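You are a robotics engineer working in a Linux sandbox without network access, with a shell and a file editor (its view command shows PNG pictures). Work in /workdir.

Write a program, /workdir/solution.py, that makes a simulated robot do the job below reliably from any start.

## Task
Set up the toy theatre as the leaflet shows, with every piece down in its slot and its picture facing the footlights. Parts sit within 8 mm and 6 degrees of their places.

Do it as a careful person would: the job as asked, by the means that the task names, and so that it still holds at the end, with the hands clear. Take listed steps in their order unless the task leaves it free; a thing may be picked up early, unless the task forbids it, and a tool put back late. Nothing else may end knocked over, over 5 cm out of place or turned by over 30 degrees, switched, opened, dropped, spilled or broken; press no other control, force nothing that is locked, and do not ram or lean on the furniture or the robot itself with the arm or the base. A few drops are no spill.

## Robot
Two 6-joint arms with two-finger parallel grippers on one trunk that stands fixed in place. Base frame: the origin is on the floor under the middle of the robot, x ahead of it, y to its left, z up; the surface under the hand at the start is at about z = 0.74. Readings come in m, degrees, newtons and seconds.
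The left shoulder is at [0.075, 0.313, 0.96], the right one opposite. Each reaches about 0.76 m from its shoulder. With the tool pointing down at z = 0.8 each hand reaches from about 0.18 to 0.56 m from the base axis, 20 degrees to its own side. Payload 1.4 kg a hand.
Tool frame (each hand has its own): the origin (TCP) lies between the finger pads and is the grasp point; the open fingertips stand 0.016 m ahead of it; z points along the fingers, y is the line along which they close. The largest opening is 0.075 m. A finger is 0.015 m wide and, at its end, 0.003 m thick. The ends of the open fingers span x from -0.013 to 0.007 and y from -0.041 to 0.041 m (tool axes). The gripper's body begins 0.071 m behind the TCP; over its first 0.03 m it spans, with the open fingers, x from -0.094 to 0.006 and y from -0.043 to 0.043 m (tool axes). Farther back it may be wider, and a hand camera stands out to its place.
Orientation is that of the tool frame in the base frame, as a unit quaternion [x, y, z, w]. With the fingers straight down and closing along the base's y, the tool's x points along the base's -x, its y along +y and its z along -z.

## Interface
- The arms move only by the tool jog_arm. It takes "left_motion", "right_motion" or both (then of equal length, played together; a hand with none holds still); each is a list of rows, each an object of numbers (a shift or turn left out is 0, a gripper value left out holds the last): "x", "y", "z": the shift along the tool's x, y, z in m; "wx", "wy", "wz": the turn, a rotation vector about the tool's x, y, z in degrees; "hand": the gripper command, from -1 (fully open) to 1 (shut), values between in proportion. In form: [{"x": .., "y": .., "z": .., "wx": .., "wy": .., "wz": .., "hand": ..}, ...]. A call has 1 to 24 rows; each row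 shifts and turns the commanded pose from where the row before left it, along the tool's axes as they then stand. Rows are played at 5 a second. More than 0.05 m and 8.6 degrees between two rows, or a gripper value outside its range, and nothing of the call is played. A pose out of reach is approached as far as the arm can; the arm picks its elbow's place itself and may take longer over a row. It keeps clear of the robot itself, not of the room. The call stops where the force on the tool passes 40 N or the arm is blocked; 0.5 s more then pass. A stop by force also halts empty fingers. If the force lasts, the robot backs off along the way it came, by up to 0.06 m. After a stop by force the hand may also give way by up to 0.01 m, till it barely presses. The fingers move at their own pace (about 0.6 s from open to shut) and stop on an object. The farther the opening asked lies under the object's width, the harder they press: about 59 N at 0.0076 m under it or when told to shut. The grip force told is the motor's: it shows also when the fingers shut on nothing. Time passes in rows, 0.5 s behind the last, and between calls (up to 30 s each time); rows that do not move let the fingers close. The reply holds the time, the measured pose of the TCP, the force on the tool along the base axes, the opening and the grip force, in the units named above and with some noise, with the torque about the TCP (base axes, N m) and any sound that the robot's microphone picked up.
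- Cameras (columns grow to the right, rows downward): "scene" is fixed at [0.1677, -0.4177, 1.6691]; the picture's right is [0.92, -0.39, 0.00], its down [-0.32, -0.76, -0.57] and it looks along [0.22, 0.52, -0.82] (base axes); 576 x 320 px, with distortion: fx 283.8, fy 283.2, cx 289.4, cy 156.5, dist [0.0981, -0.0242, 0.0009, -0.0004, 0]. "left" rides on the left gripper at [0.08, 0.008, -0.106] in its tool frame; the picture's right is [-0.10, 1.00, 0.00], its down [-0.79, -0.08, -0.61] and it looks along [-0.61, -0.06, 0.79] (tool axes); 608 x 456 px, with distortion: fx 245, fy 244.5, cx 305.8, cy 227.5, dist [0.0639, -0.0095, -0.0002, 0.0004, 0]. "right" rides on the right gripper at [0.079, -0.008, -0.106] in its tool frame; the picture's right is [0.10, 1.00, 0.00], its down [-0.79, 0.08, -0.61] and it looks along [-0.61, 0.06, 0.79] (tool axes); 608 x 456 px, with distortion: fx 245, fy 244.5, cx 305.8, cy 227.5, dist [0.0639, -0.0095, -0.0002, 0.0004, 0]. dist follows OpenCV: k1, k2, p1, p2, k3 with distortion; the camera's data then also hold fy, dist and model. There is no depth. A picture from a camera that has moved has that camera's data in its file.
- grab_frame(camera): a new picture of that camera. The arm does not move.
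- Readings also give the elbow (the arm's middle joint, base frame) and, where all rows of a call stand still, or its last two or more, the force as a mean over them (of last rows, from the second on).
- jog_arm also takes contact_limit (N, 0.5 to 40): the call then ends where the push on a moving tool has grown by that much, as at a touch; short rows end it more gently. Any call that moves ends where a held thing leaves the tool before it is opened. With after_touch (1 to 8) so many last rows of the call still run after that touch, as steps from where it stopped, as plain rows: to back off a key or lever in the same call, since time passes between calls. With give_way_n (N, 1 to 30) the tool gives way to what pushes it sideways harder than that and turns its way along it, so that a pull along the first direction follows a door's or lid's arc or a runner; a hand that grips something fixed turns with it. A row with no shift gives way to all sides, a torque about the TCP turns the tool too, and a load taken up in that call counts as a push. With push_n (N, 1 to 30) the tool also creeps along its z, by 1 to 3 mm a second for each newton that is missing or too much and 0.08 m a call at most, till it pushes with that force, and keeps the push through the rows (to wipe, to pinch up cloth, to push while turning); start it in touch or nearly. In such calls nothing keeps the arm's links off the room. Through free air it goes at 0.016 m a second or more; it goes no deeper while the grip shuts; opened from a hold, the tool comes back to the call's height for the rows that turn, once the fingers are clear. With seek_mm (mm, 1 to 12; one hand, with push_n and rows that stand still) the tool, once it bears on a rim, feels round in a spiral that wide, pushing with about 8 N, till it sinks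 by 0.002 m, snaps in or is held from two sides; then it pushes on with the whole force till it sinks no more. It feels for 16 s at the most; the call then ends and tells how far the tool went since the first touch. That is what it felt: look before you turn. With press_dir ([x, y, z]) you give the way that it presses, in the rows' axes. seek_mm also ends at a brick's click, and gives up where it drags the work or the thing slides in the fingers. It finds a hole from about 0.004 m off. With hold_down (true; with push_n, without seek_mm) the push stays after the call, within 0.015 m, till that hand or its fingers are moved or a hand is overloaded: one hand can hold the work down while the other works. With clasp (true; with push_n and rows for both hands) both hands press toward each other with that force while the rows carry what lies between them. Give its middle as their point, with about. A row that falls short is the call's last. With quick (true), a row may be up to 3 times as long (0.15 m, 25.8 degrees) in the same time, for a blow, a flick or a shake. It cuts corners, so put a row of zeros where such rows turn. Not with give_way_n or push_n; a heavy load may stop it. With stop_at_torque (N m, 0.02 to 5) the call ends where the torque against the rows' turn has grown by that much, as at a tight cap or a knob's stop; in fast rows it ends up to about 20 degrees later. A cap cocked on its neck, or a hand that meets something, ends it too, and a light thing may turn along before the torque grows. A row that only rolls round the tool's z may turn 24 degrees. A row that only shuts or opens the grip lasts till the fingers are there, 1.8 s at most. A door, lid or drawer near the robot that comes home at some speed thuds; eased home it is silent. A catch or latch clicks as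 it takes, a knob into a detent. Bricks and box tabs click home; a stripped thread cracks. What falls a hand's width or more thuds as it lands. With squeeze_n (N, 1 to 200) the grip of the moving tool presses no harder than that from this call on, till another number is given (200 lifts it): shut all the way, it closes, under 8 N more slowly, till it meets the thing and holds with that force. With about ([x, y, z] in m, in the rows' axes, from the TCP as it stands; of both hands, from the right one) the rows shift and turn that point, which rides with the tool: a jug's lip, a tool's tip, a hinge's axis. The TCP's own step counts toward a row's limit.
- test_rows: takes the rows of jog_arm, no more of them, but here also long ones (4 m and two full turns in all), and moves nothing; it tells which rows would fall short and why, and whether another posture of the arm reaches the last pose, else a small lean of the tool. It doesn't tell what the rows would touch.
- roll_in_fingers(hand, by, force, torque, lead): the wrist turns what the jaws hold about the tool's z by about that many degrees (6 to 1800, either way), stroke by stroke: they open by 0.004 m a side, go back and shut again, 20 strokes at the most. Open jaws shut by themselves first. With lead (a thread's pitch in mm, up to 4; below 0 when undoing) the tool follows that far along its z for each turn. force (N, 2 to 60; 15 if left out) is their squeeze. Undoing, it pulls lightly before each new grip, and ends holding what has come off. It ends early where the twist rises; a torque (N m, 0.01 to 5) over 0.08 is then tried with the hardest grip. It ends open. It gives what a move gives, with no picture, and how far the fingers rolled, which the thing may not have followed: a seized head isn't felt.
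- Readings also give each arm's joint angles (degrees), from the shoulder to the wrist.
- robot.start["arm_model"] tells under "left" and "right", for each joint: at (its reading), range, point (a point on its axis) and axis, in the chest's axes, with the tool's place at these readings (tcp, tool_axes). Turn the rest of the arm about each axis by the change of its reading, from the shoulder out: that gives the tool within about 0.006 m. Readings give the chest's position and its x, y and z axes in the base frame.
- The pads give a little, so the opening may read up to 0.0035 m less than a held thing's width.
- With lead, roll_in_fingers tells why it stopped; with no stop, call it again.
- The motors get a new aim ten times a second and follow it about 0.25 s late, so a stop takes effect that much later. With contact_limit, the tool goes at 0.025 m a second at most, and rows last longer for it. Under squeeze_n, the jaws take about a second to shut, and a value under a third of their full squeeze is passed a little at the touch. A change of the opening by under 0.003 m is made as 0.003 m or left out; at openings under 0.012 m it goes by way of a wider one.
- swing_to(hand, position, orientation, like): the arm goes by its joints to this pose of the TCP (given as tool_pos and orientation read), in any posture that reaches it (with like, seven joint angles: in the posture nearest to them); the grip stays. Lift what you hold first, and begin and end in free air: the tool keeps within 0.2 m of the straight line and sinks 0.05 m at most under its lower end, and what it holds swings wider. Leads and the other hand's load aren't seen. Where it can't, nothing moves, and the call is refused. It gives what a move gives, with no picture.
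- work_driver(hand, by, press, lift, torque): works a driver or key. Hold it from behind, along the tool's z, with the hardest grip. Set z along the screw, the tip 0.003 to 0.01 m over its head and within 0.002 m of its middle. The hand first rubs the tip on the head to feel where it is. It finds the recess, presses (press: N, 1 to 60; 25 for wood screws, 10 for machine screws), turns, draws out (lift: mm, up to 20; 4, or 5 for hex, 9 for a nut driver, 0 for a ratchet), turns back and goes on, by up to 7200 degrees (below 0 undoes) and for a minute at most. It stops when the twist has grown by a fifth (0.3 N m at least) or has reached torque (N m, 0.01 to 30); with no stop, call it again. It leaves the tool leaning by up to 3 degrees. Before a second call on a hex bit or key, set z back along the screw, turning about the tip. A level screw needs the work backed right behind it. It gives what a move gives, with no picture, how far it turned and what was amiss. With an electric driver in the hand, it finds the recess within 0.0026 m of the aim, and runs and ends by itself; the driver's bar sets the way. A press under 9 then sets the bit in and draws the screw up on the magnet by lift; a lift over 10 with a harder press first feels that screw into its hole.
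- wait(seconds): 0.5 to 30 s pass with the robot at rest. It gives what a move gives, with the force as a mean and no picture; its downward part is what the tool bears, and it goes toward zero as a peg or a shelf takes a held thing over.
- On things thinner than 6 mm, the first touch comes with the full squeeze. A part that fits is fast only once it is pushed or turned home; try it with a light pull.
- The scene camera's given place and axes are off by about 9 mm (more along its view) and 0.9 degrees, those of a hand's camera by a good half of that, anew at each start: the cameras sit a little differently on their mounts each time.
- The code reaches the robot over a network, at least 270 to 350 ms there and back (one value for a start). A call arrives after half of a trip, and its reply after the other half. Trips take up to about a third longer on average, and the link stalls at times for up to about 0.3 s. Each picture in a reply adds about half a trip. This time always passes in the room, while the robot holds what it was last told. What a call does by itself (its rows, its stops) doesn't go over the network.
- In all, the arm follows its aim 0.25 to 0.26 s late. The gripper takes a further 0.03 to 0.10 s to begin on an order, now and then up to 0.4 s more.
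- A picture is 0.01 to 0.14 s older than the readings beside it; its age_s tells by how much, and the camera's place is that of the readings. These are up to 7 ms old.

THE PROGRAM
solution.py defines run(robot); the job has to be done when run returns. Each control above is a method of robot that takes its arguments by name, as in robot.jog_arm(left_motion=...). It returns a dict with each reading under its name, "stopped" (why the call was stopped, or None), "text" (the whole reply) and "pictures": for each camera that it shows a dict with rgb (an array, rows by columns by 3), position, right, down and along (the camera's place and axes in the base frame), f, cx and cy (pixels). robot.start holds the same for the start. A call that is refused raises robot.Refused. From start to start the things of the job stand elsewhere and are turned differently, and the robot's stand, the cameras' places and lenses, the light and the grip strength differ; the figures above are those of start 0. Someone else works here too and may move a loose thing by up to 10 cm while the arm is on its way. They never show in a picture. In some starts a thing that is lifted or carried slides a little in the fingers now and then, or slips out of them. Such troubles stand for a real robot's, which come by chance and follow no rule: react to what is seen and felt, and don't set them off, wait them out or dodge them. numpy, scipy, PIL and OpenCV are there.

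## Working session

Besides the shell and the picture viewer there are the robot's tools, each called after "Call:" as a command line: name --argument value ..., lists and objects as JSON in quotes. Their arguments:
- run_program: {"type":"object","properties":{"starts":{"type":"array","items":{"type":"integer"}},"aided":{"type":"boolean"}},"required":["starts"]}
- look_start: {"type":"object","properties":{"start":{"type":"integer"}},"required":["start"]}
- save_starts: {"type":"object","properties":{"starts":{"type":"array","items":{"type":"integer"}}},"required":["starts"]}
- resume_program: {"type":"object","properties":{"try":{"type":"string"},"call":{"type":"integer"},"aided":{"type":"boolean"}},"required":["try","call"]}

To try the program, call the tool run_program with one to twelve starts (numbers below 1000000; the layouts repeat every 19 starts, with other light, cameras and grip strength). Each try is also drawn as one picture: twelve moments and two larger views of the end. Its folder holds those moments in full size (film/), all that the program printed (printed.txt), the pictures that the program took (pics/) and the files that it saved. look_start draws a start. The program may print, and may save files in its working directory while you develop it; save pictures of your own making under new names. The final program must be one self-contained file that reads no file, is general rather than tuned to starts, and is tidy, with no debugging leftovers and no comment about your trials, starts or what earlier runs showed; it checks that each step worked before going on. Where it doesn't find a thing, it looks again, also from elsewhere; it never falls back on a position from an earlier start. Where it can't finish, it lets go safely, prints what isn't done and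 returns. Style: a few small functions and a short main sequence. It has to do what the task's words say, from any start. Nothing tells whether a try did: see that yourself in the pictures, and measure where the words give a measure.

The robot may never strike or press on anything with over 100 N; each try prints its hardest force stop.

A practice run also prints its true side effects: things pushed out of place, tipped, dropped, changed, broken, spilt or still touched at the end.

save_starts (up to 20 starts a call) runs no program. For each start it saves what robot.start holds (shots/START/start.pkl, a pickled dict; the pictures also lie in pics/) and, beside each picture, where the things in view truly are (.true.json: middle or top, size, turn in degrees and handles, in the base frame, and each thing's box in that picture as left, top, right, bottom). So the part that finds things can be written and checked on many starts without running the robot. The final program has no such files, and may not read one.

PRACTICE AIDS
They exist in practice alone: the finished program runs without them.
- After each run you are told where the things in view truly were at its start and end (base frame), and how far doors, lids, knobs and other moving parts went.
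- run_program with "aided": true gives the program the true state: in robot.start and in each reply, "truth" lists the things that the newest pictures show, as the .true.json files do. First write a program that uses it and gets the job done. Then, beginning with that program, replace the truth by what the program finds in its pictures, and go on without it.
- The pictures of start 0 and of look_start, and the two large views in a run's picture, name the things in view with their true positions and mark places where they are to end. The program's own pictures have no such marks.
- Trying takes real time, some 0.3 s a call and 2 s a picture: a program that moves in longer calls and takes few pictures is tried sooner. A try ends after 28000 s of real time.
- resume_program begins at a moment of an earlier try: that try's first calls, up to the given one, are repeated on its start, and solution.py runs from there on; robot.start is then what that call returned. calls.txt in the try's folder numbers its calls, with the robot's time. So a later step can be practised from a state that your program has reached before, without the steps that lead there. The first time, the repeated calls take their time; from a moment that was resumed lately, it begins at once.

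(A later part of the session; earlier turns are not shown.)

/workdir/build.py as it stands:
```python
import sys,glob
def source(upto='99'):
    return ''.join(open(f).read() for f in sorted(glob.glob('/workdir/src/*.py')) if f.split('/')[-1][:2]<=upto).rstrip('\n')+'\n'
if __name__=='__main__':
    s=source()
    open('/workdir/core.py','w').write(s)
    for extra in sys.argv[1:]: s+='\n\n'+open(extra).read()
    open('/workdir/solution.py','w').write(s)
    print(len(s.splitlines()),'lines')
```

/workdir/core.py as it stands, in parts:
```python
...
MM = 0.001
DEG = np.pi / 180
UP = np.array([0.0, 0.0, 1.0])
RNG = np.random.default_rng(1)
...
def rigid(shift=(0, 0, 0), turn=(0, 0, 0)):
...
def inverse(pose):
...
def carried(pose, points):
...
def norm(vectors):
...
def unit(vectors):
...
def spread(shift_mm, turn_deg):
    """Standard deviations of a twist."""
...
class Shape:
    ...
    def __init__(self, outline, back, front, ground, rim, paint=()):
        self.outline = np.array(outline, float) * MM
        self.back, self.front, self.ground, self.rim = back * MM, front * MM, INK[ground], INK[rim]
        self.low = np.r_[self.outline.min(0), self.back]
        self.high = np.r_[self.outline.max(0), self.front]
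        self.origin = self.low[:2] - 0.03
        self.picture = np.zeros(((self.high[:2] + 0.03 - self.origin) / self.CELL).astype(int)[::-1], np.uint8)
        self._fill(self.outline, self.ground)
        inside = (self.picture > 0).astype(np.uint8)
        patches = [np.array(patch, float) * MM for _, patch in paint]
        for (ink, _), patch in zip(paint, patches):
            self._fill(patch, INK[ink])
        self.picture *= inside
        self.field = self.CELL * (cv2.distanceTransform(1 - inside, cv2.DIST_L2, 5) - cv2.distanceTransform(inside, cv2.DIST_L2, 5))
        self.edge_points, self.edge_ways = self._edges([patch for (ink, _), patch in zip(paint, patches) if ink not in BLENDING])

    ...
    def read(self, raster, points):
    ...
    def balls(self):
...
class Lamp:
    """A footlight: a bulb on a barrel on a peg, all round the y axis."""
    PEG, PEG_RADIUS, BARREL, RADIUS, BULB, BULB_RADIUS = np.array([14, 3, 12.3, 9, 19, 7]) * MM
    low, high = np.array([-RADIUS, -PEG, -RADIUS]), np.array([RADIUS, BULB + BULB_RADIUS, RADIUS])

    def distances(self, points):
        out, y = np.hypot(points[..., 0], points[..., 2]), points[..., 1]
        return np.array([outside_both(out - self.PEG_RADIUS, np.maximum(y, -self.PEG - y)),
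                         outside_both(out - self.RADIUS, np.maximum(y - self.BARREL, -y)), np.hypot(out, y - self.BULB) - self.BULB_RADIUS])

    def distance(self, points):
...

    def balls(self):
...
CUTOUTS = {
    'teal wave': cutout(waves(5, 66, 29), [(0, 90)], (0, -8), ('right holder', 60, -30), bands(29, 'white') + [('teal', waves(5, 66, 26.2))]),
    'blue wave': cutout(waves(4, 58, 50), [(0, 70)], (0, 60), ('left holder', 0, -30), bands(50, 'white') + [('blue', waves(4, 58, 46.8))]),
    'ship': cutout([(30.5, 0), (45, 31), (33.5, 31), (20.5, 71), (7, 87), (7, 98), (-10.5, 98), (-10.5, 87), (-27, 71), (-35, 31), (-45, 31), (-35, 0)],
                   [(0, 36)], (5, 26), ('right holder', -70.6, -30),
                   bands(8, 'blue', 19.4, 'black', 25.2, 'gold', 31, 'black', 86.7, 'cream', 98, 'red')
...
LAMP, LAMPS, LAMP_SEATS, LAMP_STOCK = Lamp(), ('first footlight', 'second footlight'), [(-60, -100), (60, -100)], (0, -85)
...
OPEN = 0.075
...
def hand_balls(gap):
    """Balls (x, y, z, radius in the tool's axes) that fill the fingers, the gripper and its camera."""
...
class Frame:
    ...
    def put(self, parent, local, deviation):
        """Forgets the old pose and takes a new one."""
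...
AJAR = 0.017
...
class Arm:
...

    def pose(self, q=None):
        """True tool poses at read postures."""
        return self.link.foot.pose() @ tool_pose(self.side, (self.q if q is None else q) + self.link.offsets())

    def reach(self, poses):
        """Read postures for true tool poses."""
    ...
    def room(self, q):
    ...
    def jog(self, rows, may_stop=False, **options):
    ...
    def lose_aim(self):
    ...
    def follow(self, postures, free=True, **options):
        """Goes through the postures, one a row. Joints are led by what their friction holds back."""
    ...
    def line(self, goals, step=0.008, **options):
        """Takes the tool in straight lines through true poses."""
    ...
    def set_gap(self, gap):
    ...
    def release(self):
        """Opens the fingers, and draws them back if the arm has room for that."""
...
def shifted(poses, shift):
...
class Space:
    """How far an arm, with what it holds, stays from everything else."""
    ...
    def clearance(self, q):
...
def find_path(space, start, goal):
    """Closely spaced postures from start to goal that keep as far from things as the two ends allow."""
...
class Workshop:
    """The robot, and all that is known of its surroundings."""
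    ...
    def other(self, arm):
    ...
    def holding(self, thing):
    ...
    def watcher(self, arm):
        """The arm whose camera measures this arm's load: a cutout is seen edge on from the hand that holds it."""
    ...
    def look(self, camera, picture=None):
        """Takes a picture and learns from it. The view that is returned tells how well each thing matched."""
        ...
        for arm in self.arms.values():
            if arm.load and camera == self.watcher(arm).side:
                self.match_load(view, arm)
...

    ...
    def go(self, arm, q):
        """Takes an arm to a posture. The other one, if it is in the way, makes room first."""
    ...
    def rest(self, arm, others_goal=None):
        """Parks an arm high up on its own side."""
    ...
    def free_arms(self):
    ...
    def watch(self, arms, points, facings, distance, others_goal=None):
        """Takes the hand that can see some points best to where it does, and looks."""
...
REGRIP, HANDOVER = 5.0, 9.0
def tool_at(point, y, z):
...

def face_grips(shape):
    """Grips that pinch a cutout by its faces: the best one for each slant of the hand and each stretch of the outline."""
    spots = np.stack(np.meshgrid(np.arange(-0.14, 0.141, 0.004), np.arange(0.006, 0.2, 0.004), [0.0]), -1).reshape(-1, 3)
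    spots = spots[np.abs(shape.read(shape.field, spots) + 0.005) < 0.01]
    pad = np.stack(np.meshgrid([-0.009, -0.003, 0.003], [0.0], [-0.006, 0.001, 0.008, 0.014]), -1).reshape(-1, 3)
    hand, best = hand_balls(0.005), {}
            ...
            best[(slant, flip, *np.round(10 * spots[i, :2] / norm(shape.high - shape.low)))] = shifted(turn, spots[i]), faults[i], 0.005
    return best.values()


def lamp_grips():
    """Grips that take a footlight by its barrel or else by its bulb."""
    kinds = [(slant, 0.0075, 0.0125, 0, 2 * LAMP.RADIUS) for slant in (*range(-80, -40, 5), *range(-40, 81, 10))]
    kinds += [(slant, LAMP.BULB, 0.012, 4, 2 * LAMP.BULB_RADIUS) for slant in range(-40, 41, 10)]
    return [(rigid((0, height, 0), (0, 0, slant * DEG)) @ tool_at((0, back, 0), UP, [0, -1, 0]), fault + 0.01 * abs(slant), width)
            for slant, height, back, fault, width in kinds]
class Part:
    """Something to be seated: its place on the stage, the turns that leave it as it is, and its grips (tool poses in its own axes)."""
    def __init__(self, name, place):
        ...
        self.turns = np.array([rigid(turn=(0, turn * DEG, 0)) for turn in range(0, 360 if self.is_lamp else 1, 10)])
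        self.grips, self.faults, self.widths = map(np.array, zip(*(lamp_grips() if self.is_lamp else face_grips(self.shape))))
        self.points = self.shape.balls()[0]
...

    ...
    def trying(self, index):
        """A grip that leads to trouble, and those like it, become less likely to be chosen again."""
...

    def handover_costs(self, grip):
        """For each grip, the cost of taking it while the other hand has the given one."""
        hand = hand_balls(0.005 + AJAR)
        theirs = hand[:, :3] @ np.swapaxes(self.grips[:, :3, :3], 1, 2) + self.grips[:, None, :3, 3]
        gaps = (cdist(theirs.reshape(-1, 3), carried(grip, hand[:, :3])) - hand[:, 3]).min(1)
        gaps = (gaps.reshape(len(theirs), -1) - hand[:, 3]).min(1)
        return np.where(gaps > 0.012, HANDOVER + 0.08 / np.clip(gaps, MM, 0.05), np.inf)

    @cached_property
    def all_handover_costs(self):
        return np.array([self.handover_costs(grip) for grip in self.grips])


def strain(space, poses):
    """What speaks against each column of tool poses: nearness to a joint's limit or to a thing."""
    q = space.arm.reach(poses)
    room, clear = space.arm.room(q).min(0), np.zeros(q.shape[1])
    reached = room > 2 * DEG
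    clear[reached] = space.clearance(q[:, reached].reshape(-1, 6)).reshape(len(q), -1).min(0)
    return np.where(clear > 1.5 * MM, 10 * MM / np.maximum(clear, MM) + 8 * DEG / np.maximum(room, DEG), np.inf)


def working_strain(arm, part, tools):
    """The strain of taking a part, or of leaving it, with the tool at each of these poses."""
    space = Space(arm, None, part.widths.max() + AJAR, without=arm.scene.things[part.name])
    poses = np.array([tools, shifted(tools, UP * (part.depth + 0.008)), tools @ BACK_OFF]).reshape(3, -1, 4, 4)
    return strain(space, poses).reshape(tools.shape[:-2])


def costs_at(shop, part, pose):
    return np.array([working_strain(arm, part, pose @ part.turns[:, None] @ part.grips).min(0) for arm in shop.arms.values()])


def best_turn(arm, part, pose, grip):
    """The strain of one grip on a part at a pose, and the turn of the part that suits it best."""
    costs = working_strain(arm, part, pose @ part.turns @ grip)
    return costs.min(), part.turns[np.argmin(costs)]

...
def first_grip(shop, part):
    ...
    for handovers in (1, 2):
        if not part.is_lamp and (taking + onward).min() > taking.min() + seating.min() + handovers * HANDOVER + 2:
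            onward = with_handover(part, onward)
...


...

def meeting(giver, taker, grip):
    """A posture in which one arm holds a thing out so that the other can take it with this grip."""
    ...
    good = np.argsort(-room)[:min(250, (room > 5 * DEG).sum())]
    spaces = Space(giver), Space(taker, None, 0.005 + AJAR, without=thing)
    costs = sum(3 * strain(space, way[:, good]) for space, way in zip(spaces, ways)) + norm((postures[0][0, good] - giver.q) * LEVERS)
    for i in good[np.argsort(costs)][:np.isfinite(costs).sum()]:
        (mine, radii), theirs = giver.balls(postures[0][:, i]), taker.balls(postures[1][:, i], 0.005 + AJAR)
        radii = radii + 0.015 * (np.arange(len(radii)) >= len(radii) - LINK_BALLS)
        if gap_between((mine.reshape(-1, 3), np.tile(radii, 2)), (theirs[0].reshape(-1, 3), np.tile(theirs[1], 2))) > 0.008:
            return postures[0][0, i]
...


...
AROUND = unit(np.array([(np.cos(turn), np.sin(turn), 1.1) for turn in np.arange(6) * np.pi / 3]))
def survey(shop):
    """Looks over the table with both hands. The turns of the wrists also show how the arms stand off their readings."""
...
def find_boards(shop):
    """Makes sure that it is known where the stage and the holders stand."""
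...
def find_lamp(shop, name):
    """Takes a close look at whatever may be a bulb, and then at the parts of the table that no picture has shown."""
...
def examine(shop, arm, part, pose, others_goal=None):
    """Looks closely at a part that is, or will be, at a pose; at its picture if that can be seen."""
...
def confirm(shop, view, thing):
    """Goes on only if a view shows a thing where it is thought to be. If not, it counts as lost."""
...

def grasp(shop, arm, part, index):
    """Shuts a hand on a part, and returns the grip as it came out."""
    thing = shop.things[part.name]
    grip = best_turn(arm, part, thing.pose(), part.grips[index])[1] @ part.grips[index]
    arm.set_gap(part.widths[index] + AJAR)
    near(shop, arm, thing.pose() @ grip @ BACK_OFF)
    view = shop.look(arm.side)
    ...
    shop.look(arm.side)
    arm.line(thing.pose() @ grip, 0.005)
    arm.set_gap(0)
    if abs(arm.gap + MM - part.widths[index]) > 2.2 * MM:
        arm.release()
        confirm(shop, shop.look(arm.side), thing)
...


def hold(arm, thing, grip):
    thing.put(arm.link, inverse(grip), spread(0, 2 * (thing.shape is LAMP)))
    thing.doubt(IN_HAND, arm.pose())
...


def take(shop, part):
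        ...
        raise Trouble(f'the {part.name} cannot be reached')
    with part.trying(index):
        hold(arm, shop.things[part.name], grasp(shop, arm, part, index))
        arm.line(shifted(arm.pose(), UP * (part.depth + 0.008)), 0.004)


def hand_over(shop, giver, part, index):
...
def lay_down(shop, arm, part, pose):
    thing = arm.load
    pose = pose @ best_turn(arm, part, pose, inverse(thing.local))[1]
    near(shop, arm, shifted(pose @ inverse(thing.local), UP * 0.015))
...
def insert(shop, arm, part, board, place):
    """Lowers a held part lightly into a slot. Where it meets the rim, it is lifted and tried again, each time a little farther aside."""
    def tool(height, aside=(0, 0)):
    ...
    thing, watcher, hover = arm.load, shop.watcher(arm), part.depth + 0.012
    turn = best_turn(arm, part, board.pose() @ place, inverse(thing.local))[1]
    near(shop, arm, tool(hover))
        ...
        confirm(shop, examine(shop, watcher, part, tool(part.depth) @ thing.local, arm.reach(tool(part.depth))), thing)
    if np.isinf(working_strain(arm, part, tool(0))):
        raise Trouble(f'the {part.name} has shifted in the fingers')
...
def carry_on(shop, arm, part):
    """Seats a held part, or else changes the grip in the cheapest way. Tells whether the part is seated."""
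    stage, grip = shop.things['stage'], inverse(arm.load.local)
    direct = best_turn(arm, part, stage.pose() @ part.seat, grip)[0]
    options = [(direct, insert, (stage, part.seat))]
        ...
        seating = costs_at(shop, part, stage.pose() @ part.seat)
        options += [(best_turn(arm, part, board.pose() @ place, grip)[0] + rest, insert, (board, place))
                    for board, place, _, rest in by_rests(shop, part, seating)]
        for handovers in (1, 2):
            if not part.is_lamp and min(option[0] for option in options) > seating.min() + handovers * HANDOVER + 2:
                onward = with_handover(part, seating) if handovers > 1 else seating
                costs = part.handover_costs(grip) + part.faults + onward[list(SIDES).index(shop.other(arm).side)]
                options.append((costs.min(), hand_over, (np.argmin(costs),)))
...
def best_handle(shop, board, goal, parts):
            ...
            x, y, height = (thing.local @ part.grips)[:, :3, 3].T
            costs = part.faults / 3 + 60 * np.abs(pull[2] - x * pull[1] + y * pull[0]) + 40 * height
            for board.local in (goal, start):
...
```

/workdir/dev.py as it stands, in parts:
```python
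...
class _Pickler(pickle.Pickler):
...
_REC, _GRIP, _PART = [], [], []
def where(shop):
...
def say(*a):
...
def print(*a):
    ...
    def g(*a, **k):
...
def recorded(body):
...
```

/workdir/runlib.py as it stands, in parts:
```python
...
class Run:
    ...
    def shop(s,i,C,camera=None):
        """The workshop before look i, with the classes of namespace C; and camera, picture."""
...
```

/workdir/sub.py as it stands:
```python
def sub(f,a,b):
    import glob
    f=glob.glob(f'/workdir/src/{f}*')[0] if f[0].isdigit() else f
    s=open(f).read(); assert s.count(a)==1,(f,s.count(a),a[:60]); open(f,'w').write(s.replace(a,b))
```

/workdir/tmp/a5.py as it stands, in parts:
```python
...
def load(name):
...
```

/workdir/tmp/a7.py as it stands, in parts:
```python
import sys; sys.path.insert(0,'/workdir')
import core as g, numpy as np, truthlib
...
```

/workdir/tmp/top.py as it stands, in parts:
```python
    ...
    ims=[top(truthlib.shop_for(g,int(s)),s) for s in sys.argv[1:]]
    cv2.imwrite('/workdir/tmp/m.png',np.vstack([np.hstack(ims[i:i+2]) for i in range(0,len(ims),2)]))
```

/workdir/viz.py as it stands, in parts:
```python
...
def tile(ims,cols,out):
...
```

```bash
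cd /workdir && cp -r src tmp/src_013 && cat > tmp/e2.py <<'EOF'
import sys; sys.path.insert(0,'/workdir')
from sub import sub
sub('80', '''def face_grips(shape):
    """Grips that pinch a cutout by its faces: the best one for each slant of the hand and each stretch of the outline."""
    spots = np.stack(np.meshgrid(np.arange(-0.14, 0.141, 0.004), np.arange(0.006, 0.2, 0.004), [0.0]), -1).reshape(-1, 3)
    spots = spots[np.abs(shape.read(shape.field, spots) + 0.005) < 0.01]
''', '''def spots_near_outline(shape, step, least, most):
    """Points of a grid in a cutout's middle plane that lie so far outside its outline."""
    spots = step * np.stack(np.meshgrid(np.arange(-75, 76), np.arange(-15, 101), [0.0]), -1).reshape(-1, 3)
    away = shape.read(shape.field, spots)
    return spots[(away > least) & (away < most)]


def face_grips(shape):
    """Grips that pinch a cutout by its faces: the best one for each slant of the hand and each stretch of the outline."""
    spots = spots_near_outline(shape, 0.004, -0.015, 0.005)
''')
sub('80', '''    return best.values()


def lamp_grips():
    """Grips that take a footlight by its barrel or else by its bulb."""
    kinds = [(slant, 0.0075, 0.0125, 0, 2 * LAMP.RADIUS) for slant in (*range(-80, -40, 5), *range(-40, 81, 10))]
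    kinds += [(slant, LAMP.BULB, 0.012, 4, 2 * LAMP.BULB_RADIUS) for slant in range(-40, 41, 10)]
''', '''    return list(best.values())


def edge_grips(shape):
    """Grips that take a fallen cutout from above by two opposite edges: the best one for each part of it."""
    def away(points):
        return shape.read(shape.field, points)

    spots = spots_near_outline(shape, 0.002, 0.004, 0.006)
    outward = unit(np.stack([away(spots + step) - away(spots - step) for step in 0.003 * np.eye(3)], -1))
    bend = np.abs(sum(away(spots + sign * 0.006 * np.cross(outward, UP)) - away(spots) for sign in (-1, 1)))
    middles, ways, widths = (spots[:, None] + spots) / 2, unit(spots[:, None] - spots), cdist(spots, spots) - away(spots)[:, None] - away(spots)
    square = (ways * outward[:, None]).sum(2) * (away(spots[:, None] + 0.008 * ways) > 0.007)
    faults = 6 + 60 * (2 - square - square.T) + 400 * (bend[:, None] + bend) + 30 * norm(middles - shape.middle)
    pairs = np.argwhere((np.minimum(square, square.T) > 0.95) & (widths > 0.012) & (widths < OPEN - AJAR) & (away(middles) < -0.004))
    best = {(*np.round(middles[i, j] / 0.03), *np.round(ways[i, j])): (i, j) for i, j in pairs[np.argsort(-faults[tuple(pairs.T)])]}
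    return [(tool_at(middles[at], ways[at], side * UP) @ rigid(turn=(0, slant * DEG, 0)) @ rigid((0, 0, -0.0155 - 0.07 * MM * abs(slant))),
             faults[at] + 0.05 * abs(slant), widths[at]) for at in best.values() for side in (-1, 1) for slant in (-20, 0, 20)]


def lamp_grips():
    """Grips that take a footlight by its barrel, or else by its bulb or its peg."""
    kinds = [(slant, 0.0075, 0.0125, 0, 2 * LAMP.RADIUS) for slant in range(-40, 41, 10)]
    kinds += [(sign * slant, 0.01, 0.0115, 1, 2 * LAMP.RADIUS) for slant in range(45, 70, 5) for sign in (-1, 1)]
    kinds += [(sign * slant, 0.007, 0.01, 1, 2 * LAMP.RADIUS) for slant in range(70, 131, 10) for sign in (-1, 1)]
    kinds += [(slant, LAMP.BULB, 0.012, 4, 2 * LAMP.BULB_RADIUS) for slant in range(-40, 41, 10)]
    kinds += [(slant, -0.0105, 0.01, 1, 2 * LAMP.PEG_RADIUS) for slant in range(80, 211, 10)]
''')
sub('80', "lamp_grips() if self.is_lamp else face_grips(self.shape))))", "lamp_grips() if self.is_lamp else face_grips(self.shape) + edge_grips(self.shape))))")
sub('80', '''    def handover_costs(self, grip):
        """For each grip, the cost of taking it while the other hand has the given one."""
        hand = hand_balls(0.005 + AJAR)
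        theirs = hand[:, :3] @ np.swapaxes(self.grips[:, :3, :3], 1, 2) + self.grips[:, None, :3, 3]
        gaps = (cdist(theirs.reshape(-1, 3), carried(grip, hand[:, :3])) - hand[:, 3]).min(1)
        gaps = (gaps.reshape(len(theirs), -1) - hand[:, 3]).min(1)
        return np.where(gaps > 0.012, HANDOVER + 0.08 / np.clip(gaps, MM, 0.05), np.inf)

    @cached_property
    def all_handover_costs(self):
        return np.array([self.handover_costs(grip) for grip in self.grips])
''', '''    @cached_property
    def hands(self):
        return np.array([carried(grip, hand_balls(width + AJAR / 2)[:, :3]) for grip, width in zip(self.grips, self.widths)])

    def handover_costs(self, grip, width):
        """For each turn and grip, the cost of taking it while the other hand has the given one."""
        hand = hand_balls(width + AJAR / 2)
        gaps = [(cdist(self.hands.reshape(-1, 3), carried(turn.T @ grip, hand[:, :3])) - hand[:, 3]).min(1) for turn in self.turns]
        gaps = (np.reshape(gaps, (len(gaps), -1, len(hand))) - hand[:, 3]).min(2)
        return np.where(gaps > (0.006 if self.is_lamp else 0.012), HANDOVER + 0.08 / np.clip(gaps, MM, 0.05), np.inf)

    @cached_property
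    def all_handover_costs(self):
        return np.array([self.handover_costs(grip, width).min(0) for grip, width in zip(self.grips, self.widths)])
''')
sub('80', '''def working_strain(arm, part, tools):
    """The strain of taking a part, or of leaving it, with the tool at each of these poses."""
    space = Space(arm, None, part.widths.max() + AJAR, without=arm.scene.things[part.name])
''', '''def working_strain(arm, part, tools, width):
    """The strain of taking a part, or of leaving it, with the tool at each of these poses."""
    space = Space(arm, None, width + AJAR, without=arm.scene.things[part.name])
''')
sub('80', '''    return np.array([working_strain(arm, part, pose @ part.turns[:, None] @ part.grips).min(0) for arm in shop.arms.values()])


def best_turn(arm, part, pose, grip):
    """The strain of one grip on a part at a pose, and the turn of the part that suits it best."""
    costs = working_strain(arm, part, pose @ part.turns @ grip)
''', '''    costs, widths = np.zeros((2, len(part.grips))), np.round(part.widths / 0.003) * 0.003
    for (row, arm), width in product(enumerate(shop.arms.values()), set(widths)):
        costs[row, widths == width] = working_strain(arm, part, pose @ part.turns[:, None] @ part.grips[widths == width], width).min(0)
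    return costs


def best_turn(arm, part, pose, index=None):
    """The strain of a grip, or of the one that the hand has, on a part at a pose; and the turn of the part that suits it best."""
    grip, width = arm.grip() if index is None else (part.grips[index], part.widths[index])
    costs = working_strain(arm, part, pose @ part.turns @ grip, width)
''')
sub('80', "        if not part.is_lamp and (taking + onward).min() >", "        if (taking + onward).min() >")
sub('80', "def meeting(giver, taker, grip):", "def meeting(giver, taker, grip, width):")
sub('80', "Space(taker, None, 0.005 + AJAR, without=thing)", "Space(taker, None, width + AJAR, without=thing)")
sub('80', "taker.balls(postures[1][:, i], 0.005 + AJAR)", "taker.balls(postures[1][:, i], width + AJAR)")
sub('80', "np.tile(theirs[1], 2))) > 0.008:", "np.tile(theirs[1], 2))) > 0.004:")
sub('50', '''    def pose(self, q=None):
        """True tool''', '''    def grip(self):
        """The tool's pose in the axes of its load, and the load's width."""
        return inverse(self.load.local), self.gap + MM

    def pose(self, q=None):
        """True tool''')
sub('10', "        self.picture *= inside\n", "        self.picture *= inside\n        self.middle = np.r_[self.origin + self.CELL * np.argwhere(inside).mean(0)[::-1], (self.back + self.front) / 2]\n")
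sub('10', "np.array([RADIUS, BULB + BULB_RADIUS, RADIUS])\n", "np.array([RADIUS, BULB + BULB_RADIUS, RADIUS])\n    middle = np.array([0, BARREL / 2, 0])\n")
sub('90', '''def grasp(shop, arm, part, index):
    """Shuts a hand on a part, and returns the grip as it came out."""
    thing = shop.things[part.name]
    grip = best_turn(arm, part, thing.pose(), part.grips[index])[1] @ part.grips[index]
    arm.set_gap(part.widths[index] + AJAR)
''', '''def grasp(shop, arm, part, index, turn=np.eye(4)):
    """Shuts a hand on a part, and returns the grip as it came out. For a grip by the edges the fingertips feel for the ground."""
    thing, grip, width = shop.things[part.name], turn @ part.grips[index], part.widths[index]
    by_edges = not part.is_lamp and width > 0.01
    arm.set_gap(width + AJAR)
''')
sub('90', '''    arm.line(thing.pose() @ grip, 0.005)
    arm.set_gap(0)
    if abs(arm.gap + MM - part.widths[index]) > 2.2 * MM:
''', '''    arm.line(thing.pose() @ grip @ rigid((0, 0, 0.004 * by_edges)), 0.005, free=not by_edges)
    arm.set_gap(0)
    if abs(arm.gap + MM - width) > (7 if by_edges else 2.2) * MM:
''')
sub('90', "    thing.put(arm.link, inverse(grip), spread(0, 2 * (thing.shape is LAMP)))", "    thing.put(arm.link, inverse(grip), spread(0, 2) if thing.shape is LAMP else spread(2, 4) * (arm.gap > 0.01))")
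sub('90', '''    with part.trying(index):
        hold(arm, shop.things[part.name], grasp(shop, arm, part, index))
''', '''    with part.trying(index):
        thing = shop.things[part.name]
        hold(arm, thing, grasp(shop, arm, part, index, best_turn(arm, part, thing.pose(), index)[1]))
''')
sub('90', '''    with part.trying(index):
        shop.go(giver, meeting(giver, taker, part.grips[index]))
        confirm(shop, examine(shop, taker, part, thing.pose()), thing)
        hold(taker, thing, grasp(shop, taker, part, index))
''', '''    turn = part.turns[np.argmin(part.handover_costs(*giver.grip())[:, index])]
    with part.trying(index):
        shop.go(giver, meeting(giver, taker, turn @ part.grips[index], part.widths[index]))
        confirm(shop, examine(shop, taker, part, thing.pose()), thing)
        hold(taker, thing, grasp(shop, taker, part, index, turn))
''')
sub('90', "best_turn(arm, part, pose, inverse(thing.local))[1]", "best_turn(arm, part, pose)[1]")
sub('90', "best_turn(arm, part, board.pose() @ place, inverse(thing.local))[1]", "best_turn(arm, part, board.pose() @ place)[1]")
sub('90', "working_strain(arm, part, tool(0))", "working_strain(arm, part, tool(0), arm.gap + MM)")
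sub('90', '''    stage, grip = shop.things['stage'], inverse(arm.load.local)
    direct = best_turn(arm, part, stage.pose() @ part.seat, grip)[0]''', '''    stage = shop.things['stage']
    direct = best_turn(arm, part, stage.pose() @ part.seat)[0]''')
sub('90', "best_turn(arm, part, board.pose() @ place, grip)[0] + rest", "best_turn(arm, part, board.pose() @ place)[0] + rest")
sub('90', "            if not part.is_lamp and min(option[0]", "            if min(option[0]")
sub('90', "costs = part.handover_costs(grip) + part.faults", "costs = part.handover_costs(*arm.grip()).min(0) + part.faults")
sub('90', "            costs = part.faults / 3 + 60 *", "            costs = np.where(part.widths < 0.01, part.faults / 3, np.inf) + 60 *")
sub('70', "            if arm.load and camera == self.watcher(arm).side:", "            if arm.load and camera in (self.watcher(arm).side, self.other(arm).side):")
EOF
python3 tmp/e2.py && python3 build.py && cat > tmp/a8.py <<'EOF'
import sys; sys.path.insert(0,'/workdir')
import core as g, numpy as np, cv2, time
ims=[]
for name,p in g.CUTOUTS.items():
    t=time.time(); E=g.edge_grips(p.shape); t1=time.time(); F=g.face_grips(p.shape)
    print(name,len(E),len(F),f'{t1-t:.1f} {time.time()-t1:.1f}', np.round(sorted(f for _,f,_ in E)[::max(1,len(E)//6)],1))
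    im=np.full((500,620,3),255,np.uint8); f=lambda P:np.int32(np.c_[310+P[:,0]*2000,430-P[:,1]*2000])
    cv2.polylines(im,[f(p.shape.outline)],True,(0,0,0),1)
    for G,fa,w in E[1::6]:
        cv2.polylines(im,[f(g.carried(G,np.array([[0,-w/2,0],[0,w/2,0]])))],False,(0,int(max(0,255-(fa-6)*50)),int(min(255,(fa-6)*50))),2)
    ims.append(cv2.resize(im,None,fx=.6,fy=.6,interpolation=cv2.INTER_AREA))
cv2.imwrite('/workdir/tmp/m.png',np.vstack([np.hstack(ims[i:i+3]) for i in (0,3,6)]))
EOF
python3 tmp/a8.py; time python3 tmp/a7.py 11 15
```

```text
1978 lines
teal wave 120 224 0.0 0.1 [ 8.   9.6  9.9 10.9 12.2 13. ]
blue wave 84 507 0.0 0.1 [10.4 11.4 11.7 13.1 14.1 14.8]
ship 24 496 0.0 0.1 [ 8.3  9.3  9.3 10.4 11.4 11.4]
castle 96 564 0.0 0.1 [ 6.   7.   7.7  8.4  9.7 12.7]
lighthouse 96 384 0.0 0.1 [ 6.2  7.2  8.2  8.7  9.6 10.9]
tree 108 560 0.0 0.1 [ 6.6  7.6  8.6  9.3 10.6 13.1]
cliff 96 540 0.0 0.1 [ 6.3  7.6  8.2  8.8  9.8 12.5]
sky 0 462 0.0 0.3 []
arch 228 590 0.1 0.4 [ 9.1  9.5 10.1 10.4 10.6 11.6]
11 0 first ['8.9 left w18 s-65', '12.1 left w18 s-50'] take: -50(6) -55(5) -60(4) -65(4) -70(6) -80(5) 80(5) -90(4) 90(4) -100(5) 100(5) B80(5) B90(4) B100(5)
11 0 secon ['3.9 right w18 s0', '4.3 right w18 s0'] take: -40(1) -30(1) -20(1) -10(1) 0(1) 10(1) 20(1) 30(2) -45(1) -50(1) -55(5) B-40(1) B-30(1) B-20(1) B-10(1) B0(1) B10(1) B20(1) B30(1)
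11 90 first ['23.5 left w6 s90', '23.7 left w6 s90'] take: 50(5) 55(4) 60(4) 65(4) 70(5) 80(4) 90(3) 100(5) 110(6) B80(4) B90(4) B100(5) B110(7)
11 180 first ['23.5 left w6 s90', '23.7 left w6 s90'] take: -80(5) -90(4) 90(4) -100(5) 100(5) 110(6) B80(4) B90(4) B100(5) B110(6)
11 270 first ['9.2 left w18 s-65', '21.2 left w18 s-65'] take: -60(6) -65(4) -70(6) -80(5) -90(3) -100(4) -110(5) -120(6)
15 0 first ['25.8 left w18 s50', '25.8 left w18 s50'] take: 50(7) 55(5) 60(4) 65(4) 70(5) 80(4) 90(4)
15 0 secon ['5.6 right w18 s-45', '5.5 right w18 s-45'] take: -40(1) -30(1) 40(2) -45(1) 45(2) -50(1) -55(5) B-40(1) B-30(1) B40(2)
15 90 first ['23.3 left w18 s50', '23.3 left w18 s50'] take: 50(4) 55(4) 60(4) 65(4) 70(5) -80(5) 80(4) -90(5) 90(4) 100(5) 110(6) B80(4) B90(4) B100(5) B110(6)
15 180 first ['36.6 left w18 s-120', '36.4 left w18 s-120'] take: -90(4) -100(4) -110(5) -120(7)
15 270 first ['9.3 left w18 s-65', '10.5 left w18 s-50'] take: -50(6) -55(5) -60(4) -65(4) -70(6) -80(5) -90(4) 90(5) -100(4) 100(5) -110(5) -120(6) B90(4) B100(5)
real	1m14.176s
user	1m58.814s
sys	0m0.304s
```

View /workdir/tmp/m.png

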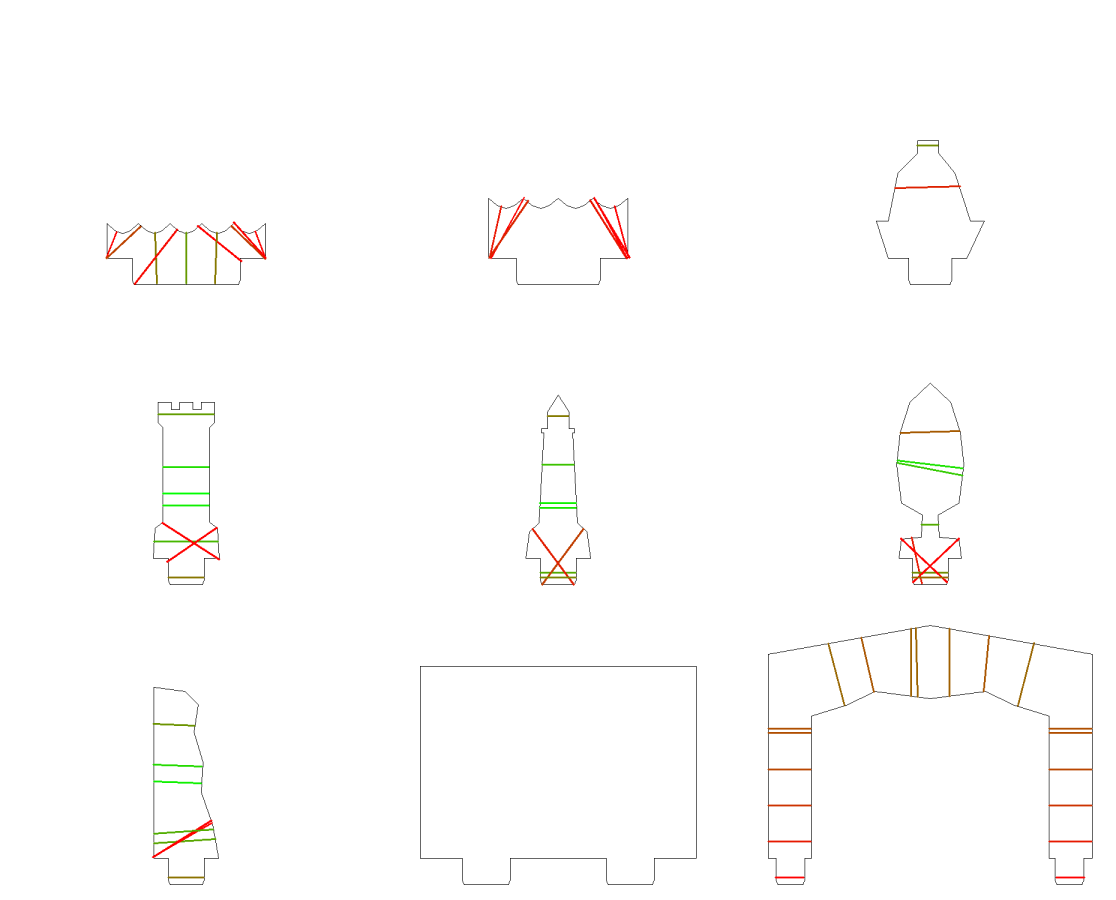

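```bash
cd /workdir && python3 - <<'EOF'
from sub import sub
sub('80', "spots = spots_near_outline(shape, 0.002, 0.004, 0.006)", "spots = spots_near_outline(shape, 0.002, 0.0035, 0.006)")
sub('80', "    pairs = np.argwhere((np.minimum(square, square.T) > 0.95) & (widths > 0.012) & (widths < OPEN - AJAR) & (away(middles) < -0.004))",
 "    pairs = np.argwhere((np.minimum(square, square.T) > 0.95) & (widths > 0.012) & (widths < 0.067) & (away(middles) < -0.004) & (faults < 11))")
sub('80', "faults = 6 + 60 * (2 - square - square.T) + 400 * (bend[:, None] + bend) + 30 * norm(middles - shape.middle)", "faults = 6 + 30 * (2 - square - square.T) + 300 * (bend[:, None] + bend) + 30 * norm(middles - shape.middle)")
sub('80', "    bend = np.abs(sum(away(spots + sign * 0.006 * np.cross(outward, UP)) - away(spots) for sign in (-1, 1)))", "    bend = np.abs(sum(away(spots + sign * 0.008 * np.cross(outward, UP)) - away(spots) for sign in (-1, 1)))")
EOF
python3 build.py; python3 tmp/a8.py
```

```text
1978 lines
teal wave 108 224 0.0 0.1 [ 8.4  9.4 10.  10.1 10.8 11. ]
blue wave 108 507 0.0 0.1 [ 8.2  9.2  9.4 10.  10.3 11. ]
ship 60 496 0.0 0.1 [7.6 8.4 8.6 9.4 9.4 9.5]
castle 96 564 0.0 0.1 [ 6.   7.   7.7  8.5 10.  11.1]
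lighthouse 96 384 0.0 0.1 [ 6.2  7.2  8.1  8.7  9.8 10.8]
tree 108 560 0.0 0.1 [ 6.6  7.7  9.2  9.6 10.3 10.4]
cliff 96 540 0.0 0.1 [ 6.4  7.4  8.   8.5 10.  11.7]
sky 48 462 0.0 0.3 [ 9.4 10.4 10.4 10.4 11.4 11.4]
arch 216 590 0.1 0.4 [ 7.8  9.4  9.7  9.9 10.5 10.7]
```

View /workdir/tmp/m.png

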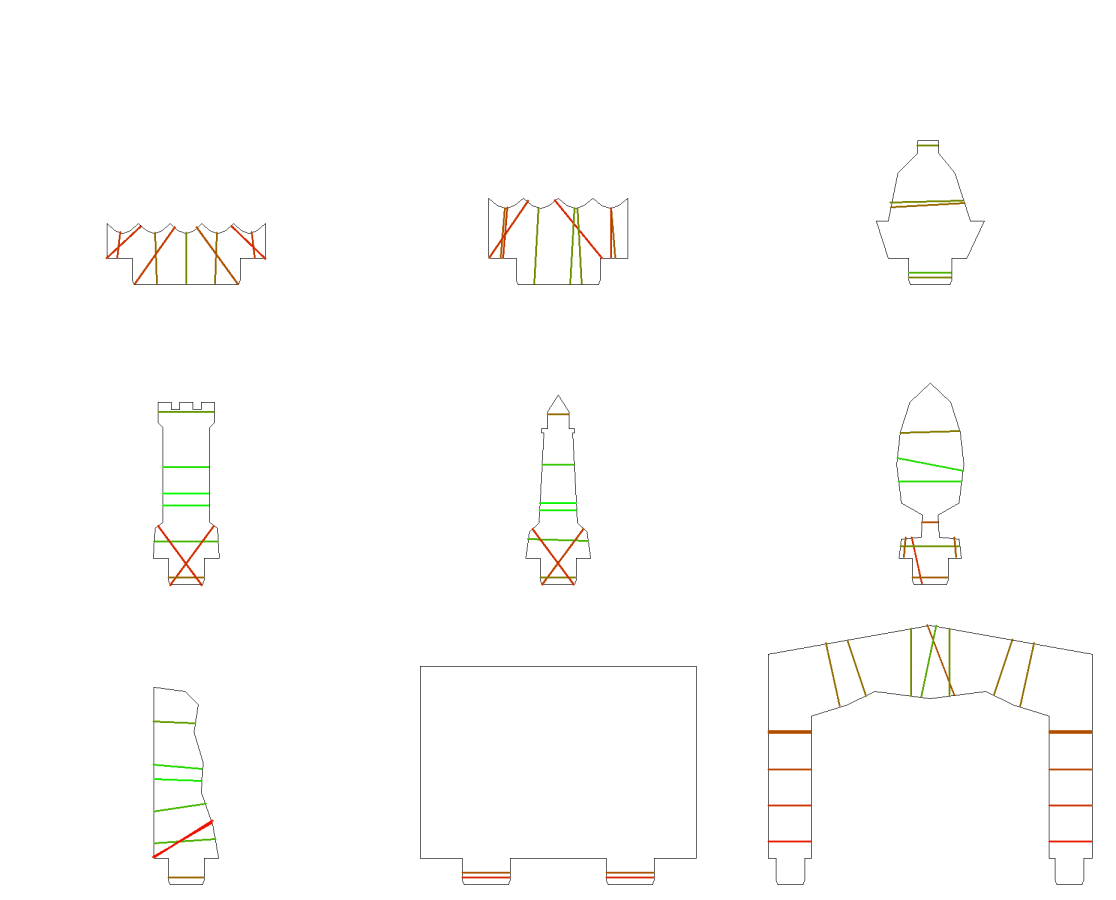

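```bash
cd /workdir && cat > exp4.py <<'EOF'
def drop_test(robot):
    shop = Workshop(robot)
    for camera in ('scene', 'left', 'right'):
        shop.look(camera, robot.start['pictures'][camera])
    survey(shop)
    rng = np.random.default_rng(int(abs(robot.start['right_tool_pos'][1]) * 1e4))
    names = list(CUTOUTS)
    for name in LAMPS:
        try: find_lamp(shop, name)
        except Trouble as t: print(t)
    parts = [Part(n, p) for n, p in zip(LAMPS, LAMP_SEATS)] + [Part(n, CUTOUTS[n].seat) for n in names if rng.uniform() < 0.75 or n == 'teal wave']
    for part in parts:
        try:
            find_boards(shop)
            take(shop, part)
            thing = shop.things[part.name]; arm = shop.holding(thing)
            goal = shifted(shop.things['stage'].pose() @ part.seat @ best_turn(arm, part, shop.things['stage'].pose() @ part.seat)[1] @ inverse(thing.local), UP * 0.04)
            q = arm.reach(goal)
            if arm.room(q) < 0 or Space(arm, shop.other(arm)).clearance(q)[0] < 0.005:
                q = arm.reach(shifted(arm.pose(), (shop.things['stage'].pose()[:3, 3] - arm.pose()[:3, 3]) * [0, 0.6, 0] + [-0.05, 0, 0.08]))
            shop.rest(shop.other(arm), q)
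            path = find_path(Space(arm, shop.other(arm)), arm.q, q)
            n = max(3, int(len(path) * rng.uniform(0.15, 0.9)))
            rows = arm.rows
            steps = path[:n][::-3][::-1]
            arm.follow(steps[:-1]) if len(steps) > 1 else None
            arm.jog([dict(r, hand=0.0) for r in rows(arm.q, steps[-1])] + [{}], may_stop=True); arm.lose_aim()
            where_ = thing.pose()
            say('DROPPED', part.name, np.round(carried(where_, part.shape.middle) * 1000))
            arm.load = None; del shop.things[part.name]; _PART[:] = []
            centre = np.r_[carried(where_, part.shape.middle)[:2], 0.77]
            arm.line(shifted(arm.pose(), UP * 0.02))
            for k in (0, 2, 4):
                shop.watch(shop.free_arms(), centre + RNG.uniform(-0.12, 0.12, (30, 3)) * [1, 1, 0], AROUND[k] + UP, 0.3)
            shop.look('scene')
        except Trouble as t:
            print(part.name, t)
            for a in shop.arms.values():
                if a.load: del shop.things[a.load.name]; a.release()
run = recorded(drop_test)
EOF
python3 build.py dev.py exp4.py
```

```text
2119 lines
```

Call:
run_program --starts '[20,24]' --aided true

```text
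start 20: the program ran to its end; ended at 345 s after 156 calls; force stops 0; side effects: theatre lamp on the floor; picture: runs/014_start20/film.png
truly, at the start (base frame, m): theatre stage middle [0.488, 0.144, 0.764], turned -87.0 degrees; blue wave cutout middle [0.439, 0.504, 0.786], turned -113.0 degrees; ship cutout middle [0.359, -0.135, 0.81], turned -82.0 degrees; teal wave cutout middle [0.378, -0.262, 0.775], turned -82.0 degrees; lighthouse cutout middle [0.437, -0.254, 0.829], turned -82.0 degrees; castle cutout middle [0.518, 0.535, 0.826], turned -113.0 degrees; tree cutout middle [0.471, 0.425, 0.834], turned -113.0 degrees; cliff cutout middle [0.42, -0.135, 0.832], turned -82.0 degrees; sky backdrop middle [0.55, 0.457, 0.841], turned -113.0 degrees; theatre arch middle [0.488, -0.186, 0.858], turned -82.0 degrees; brass footlight middle [0.302, 0.157, 0.76], turned 131.0 degrees; brass footlight middle [0.6, -0.244, 0.76], turned -136.0 degrees; scenery holder middle [0.467, 0.492, 0.756], turned -113.0 degrees; scenery holder middle [0.399, -0.199, 0.756], turned -82.0 degrees
truly, at the end (base frame, m): theatre stage middle [0.488, 0.144, 0.764], turned -87.0 degrees; blue wave cutout middle [0.286, 0.331, 0.742], turned 28.0 degrees; ship cutout middle [0.361, -0.134, 0.81], turned -82.0 degrees; teal wave cutout middle [0.444, -0.076, 0.774], turned -84.0 degrees; lighthouse cutout middle [0.438, -0.253, 0.829], turned -82.0 degrees; castle cutout middle [0.624, 0.372, 0.742], turned 138.0 degrees; tree cutout middle [0.465, -0.13, 0.779], turned 38.0 degrees; cliff cutout middle [0.422, -0.135, 0.832], turned -83.0 degrees; sky backdrop middle [0.549, 0.456, 0.841], turned -113.0 degrees; theatre arch middle [0.433, 0.135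, 0.79], turned -78.0 degrees; brass footlight middle [0.6, -0.244, 0.76], turned -136.0 degrees; scenery holder middle [0.4, -0.198, 0.756], turned -82.0 degrees; leaflet middle [0.792, 0.228, 0.873], turned -92.0 degrees
[41] second footlight the second footlight is not seen where it was
[135] cliff the right holder is not seen where it was
calls 157 robot 344 real 320 cpu 43

start 24: the program ran to its end; ended at 620 s after 254 calls; force stops 0; side effects: none; picture: runs/014_start24/film.png
truly, at the start (base frame, m): theatre stage middle [0.425, 0.0, 0.764], turned -85.0 degrees; blue wave cutout middle [0.339, 0.327, 0.786], turned -78.0 degrees; ship cutout middle [0.311, -0.29, 0.81], turned -80.0 degrees; teal wave cutout middle [0.334, -0.417, 0.775], turned -80.0 degrees; lighthouse cutout middle [0.393, -0.406, 0.829], turned -80.0 degrees; castle cutout middle [0.385, 0.398, 0.826], turned -78.0 degrees; tree cutout middle [0.41, 0.281, 0.834], turned -78.0 degrees; cliff cutout middle [0.372, -0.288, 0.832], turned -80.0 degrees; sky backdrop middle [0.456, 0.352, 0.841], turned -78.0 degrees; theatre arch middle [0.441, -0.336, 0.858], turned -80.0 degrees; brass footlight middle [0.248, -0.161, 0.76], turned 13.0 degrees; scenery holder middle [0.368, 0.333, 0.756], turned -78.0 degrees; scenery holder middle [0.353, -0.353, 0.756], turned -80.0 degrees
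truly, at the end (base frame, m): theatre stage middle [0.425, 0.0, 0.764], turned -85.0 degrees; blue wave cutout middle [0.375, 0.155, 0.79], turned 91.0 degrees; ship cutout middle [0.255, -0.129, 0.742], turned 2.0 degrees; teal wave cutout middle [0.375, -0.212, 0.774], turned -88.0 degrees; lighthouse cutout middle [0.399, -0.191, 0.786], turned -12.0 degrees; castle cutout middle [0.401, 0.333, 0.774], turned -178.0 degrees; tree cutout middle [0.246, -0.153, 0.747], turned -106.0 degrees; cliff cutout middle [0.284, 0.119, 0.766], turned 6.0 degrees; sky backdrop middle [0.47, 0.053, 0.793], turned -27.0 degrees; theatre arch middle [0.441, -0.336, 0.858], turned -80.0 degrees; brass footlight middle [0.485, 0.381, 0.76], turned -54.0 degrees; brass footlight middle [0.225, 0.001, 0.749], turned 13.0 degrees; scenery holder middle [0.368, 0.333, 0.756], turned -78.0 degrees; scenery holder middle [0.353, -0.353, 0.756], turned -80.0 degrees
[80] second footlight the second footlight cannot be reached
[254] arch not found: stage
calls 255 robot 620 real 544 cpu 83
```

```bash
cd /workdir && cat m4.py; for r in 20 24; do grep -A6 "DROPPED\|PRINT" runs/014_start$r/dev.txt | grep -v "line\|first_grip\|TAKE\|^--\|GRASP\|  grip" | cut -c1-150; done
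```

```text
import sys,cv2,numpy as np
fs=sys.argv[2:]; ims=[cv2.imread(f) for f in fs]
h=max(i.shape[0] for i in ims); w=max(i.shape[1] for i in ims)
cols=2 if len(ims)<=4 else 3
sc=min(1,1800/(cols*w))
out=np.zeros((int(h*sc)*((len(ims)+cols-1)//cols),int(w*sc)*cols,3),np.uint8)
for k,(f,i) in enumerate(zip(fs,ims)):
    i=cv2.resize(i,(int(i.shape[1]*sc),int(i.shape[0]*sc)),interpolation=cv2.INTER_AREA); cv2.putText(i,f.split('/')[-1],(5,16),0,.55,(0,255,255),1)
    y,x=k//cols*int(h*sc),k%cols*int(w*sc); out[y:y+i.shape[0],x:x+i.shape[1]]=i
cv2.imwrite(sys.argv[1],out)
[29 76s] DROPPED first footlight [370. 155. 875.]
[30 77s] !! None | 
[32 80s] look left right h:0.98 stage:1.00 left ho:0.98 leaflet:1.00 
[34 83s] look left stage:1.00 right h:0.98 left ho:1.00 leaflet:0.87 
[36 86s] look left stage:0.98 left ho:0.78 sky:0.33 leaflet:0.89 
[37 86s] look scene right h:0.95 left ho:0.96 stage:0.97 second :1.00 leaflet:0.92 
[41 97s] PRINT second footlight the second footlight is not seen where it was
[46 113s] look left right h:0.95 
[48 115s] look left right h:0.94 
[54 130s] DROPPED teal wave [ 446.  -64. 1056.]
[57 134s] look left right h:0.72 ship:0.51 lightho:0.64 cliff:0.51 stage:0.93 
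[59 139s] look left right h:0.87 stage:0.70 
[61 143s] look left right h:0.73 arch:0.58 stage:0.56 leaflet:0.92 
[62 143s] look scene right h:0.69 arch:0.52 left ho:0.96 stage:0.95 leaflet:0.90 
[73 165s] DROPPED blue wave [424. 454. 968.]
[76 171s] look left left ho:0.94 stage:1.00 
[78 175s] look left left ho:0.95 right h:0.54 stage:0.98 leaflet:0.88 
[80 182s] look left left ho:0.83 castle:0.41 leaflet:0.64 
[81 182s] look scene right h:0.74 arch:0.61 left ho:0.95 stage:0.97 leaflet:0.89 
[94 215s] DROPPED castle [ 663.  416. 1153.]
[97 221s] look left left ho:0.82 stage:0.92 leaflet:0.59 
[99 224s] look left stage:0.91 left ho:0.30 right h:0.71 arch:0.64 leaflet:0.58 LOST left holder
[101 230s] look left stage:0.43 leaflet:0.88 left ho:0.99 
[102 230s] look scene right h:0.78 lightho:0.64 left ho:0.62 tree:0.26 sky:0.62 stage:0.98 leaflet:0.89 
[115 264s] DROPPED tree [ 577.  283. 1074.]
[119 275s] look left stage:0.53 left ho:0.86 leaflet:0.78 
[121 278s] look left stage:0.69 left ho:0.78 sky:0.54 leaflet:1.00 
[123 282s] look left stage:0.81 left ho:0.86 leaflet:0.86 
[124 282s] look scene right h:0.77 arch:0.65 left ho:0.96 stage:0.94 leaflet:0.90 
[135 302s] PRINT cliff the right holder is not seen where it was
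[136 302s] look scene left ho:0.97 stage:0.95 leaflet:0.90 right h:0.78 lightho:0.58 
[139 310s] look left right h:0.76 arch:0.55 
[147 327s] DROPPED arch [ 496.  130. 1015.]
[150 332s] look left stage:0.75 leaflet:0.86 
[152 336s] look left stage:0.80 right h:0.75 lightho:0.52 leaflet:0.96 
[155 344s] look left stage:0.58 left ho:0.95 right h:0.79 leaflet:1.00 
[156 344s] look scene left ho:0.97 right h:0.90 stage:0.56 leaflet:0.91 
[72 189s] DROPPED first footlight [ 258. -177.  848.]
[75 196s] look left right h:0.80 stage:0.95 leaflet:0.84 
[77 199s] look right right h:0.96 stage:0.96 leaflet:0.80 
[79 205s] look right right h:0.94 stage:0.98 left ho:0.93 leaflet:0.79 
[80 205s] look scene right h:0.97 left ho:0.90 stage:0.96 leaflet:0.78 
[80 205s] PRINT second footlight the second footlight cannot be reached
[83 214s] look right right h:0.91 
[85 216s] look right right h:0.88 
[92 236s] DROPPED teal wave [ 371. -227. 1074.]
[95 243s] look left right h:0.77 arch:0.64 stage:0.80 leaflet:0.77 
[97 246s] look left right h:0.77 stage:0.99 leaflet:0.95 
[99 252s] look right right h:0.90 ship:0.65 stage:0.99 
[100 252s] look scene right h:0.91 ship:0.05 left ho:0.89 sky:0.63 stage:0.93 leaflet:0.87 
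[115 294s] DROPPED blue wave [ 391.  232. 1045.]
[118 298s] look left stage:0.93 left ho:0.88 
[120 304s] look left left ho:0.86 right h:0.73 lightho:0.44 stage:0.90 leaflet:0.91 
[122 311s] look right left ho:0.81 stage:0.79 second :0.13 leaflet:1.00 
[123 311s] look scene right h:0.97 left ho:0.90 stage:0.90 leaflet:0.76 
[135 340s] DROPPED ship [ 244. -233. 1098.]
[139 349s] look left right h:0.94 stage:1.00 leaflet:0.91 
[141 355s] look left right h:0.89 lightho:0.64 stage:0.98 
[143 360s] look right right h:0.81 stage:1.00 
[144 360s] look scene right h:0.81 lightho:0.00 left ho:0.70 castle:0.15 tree:0.00 stage:0.90 leaflet:0.88 
[155 389s] DROPPED castle [359. 212. 918.]
[158 393s] look left left ho:0.91 stage:0.87 right h:0.83 arch:0.64 leaflet:0.98 
[160 397s] look left left ho:0.91 stage:0.94 leaflet:0.84 
[162 401s] look left left ho:0.90 stage:0.91 leaflet:0.67 
[163 401s] look scene stage:0.91 right h:0.89 left ho:0.86 leaflet:0.88 
[174 428s] DROPPED lighthouse [ 377. -236.  973.]
[178 438s] look right right h:0.92 stage:0.93 left ho:0.76 leaflet:1.00 
[181 446s] look right right h:0.94 stage:0.95 left ho:0.61 tree:0.47 leaflet:0.99 
[183 451s] look right right h:0.91 stage:0.95 leaflet:0.93 
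[184 451s] look scene right h:0.98 left ho:0.93 stage:0.92 leaflet:0.87 
[196 485s] DROPPED tree [ 311. -147.  966.]
[199 490s] look left stage:0.99 right h:0.79 cliff:0.60 leaflet:0.90 
[201 494s] look left stage:0.97 right h:0.89 leaflet:0.65 
[203 499s] look right right h:0.92 stage:0.94 left ho:0.79 leaflet:0.81 
[204 499s] look scene right h:0.99 left ho:0.84 stage:0.90 leaflet:0.79 
[216 527s] DROPPED cliff [ 243. -100. 1145.]
[219 533s] look left right h:1.00 
[221 536s] look left right h:0.89 stage:0.99 
[223 543s] look right right h:0.65 arch:0.58 stage:0.93 
[224 543s] look scene right h:0.97 stage:0.90 left ho:0.82 leaflet:0.84 
[236 574s] DROPPED sky [568. 146. 944.]
[237 575s] !! None | 
[240 583s] look left stage:0.28 left ho:0.85 second :0.18 leaflet:0.97 LOST stage
[242 587s] look left left ho:0.79 leaflet:0.85 LOST stage
[244 593s] look left left ho:0.78 second :0.38 leaflet:0.63 LOST stage
[245 593s] look scene right h:0.90 left ho:0.88 leaflet:0.84 LOST stage
[254 620s] PRINT arch not found: stage
```

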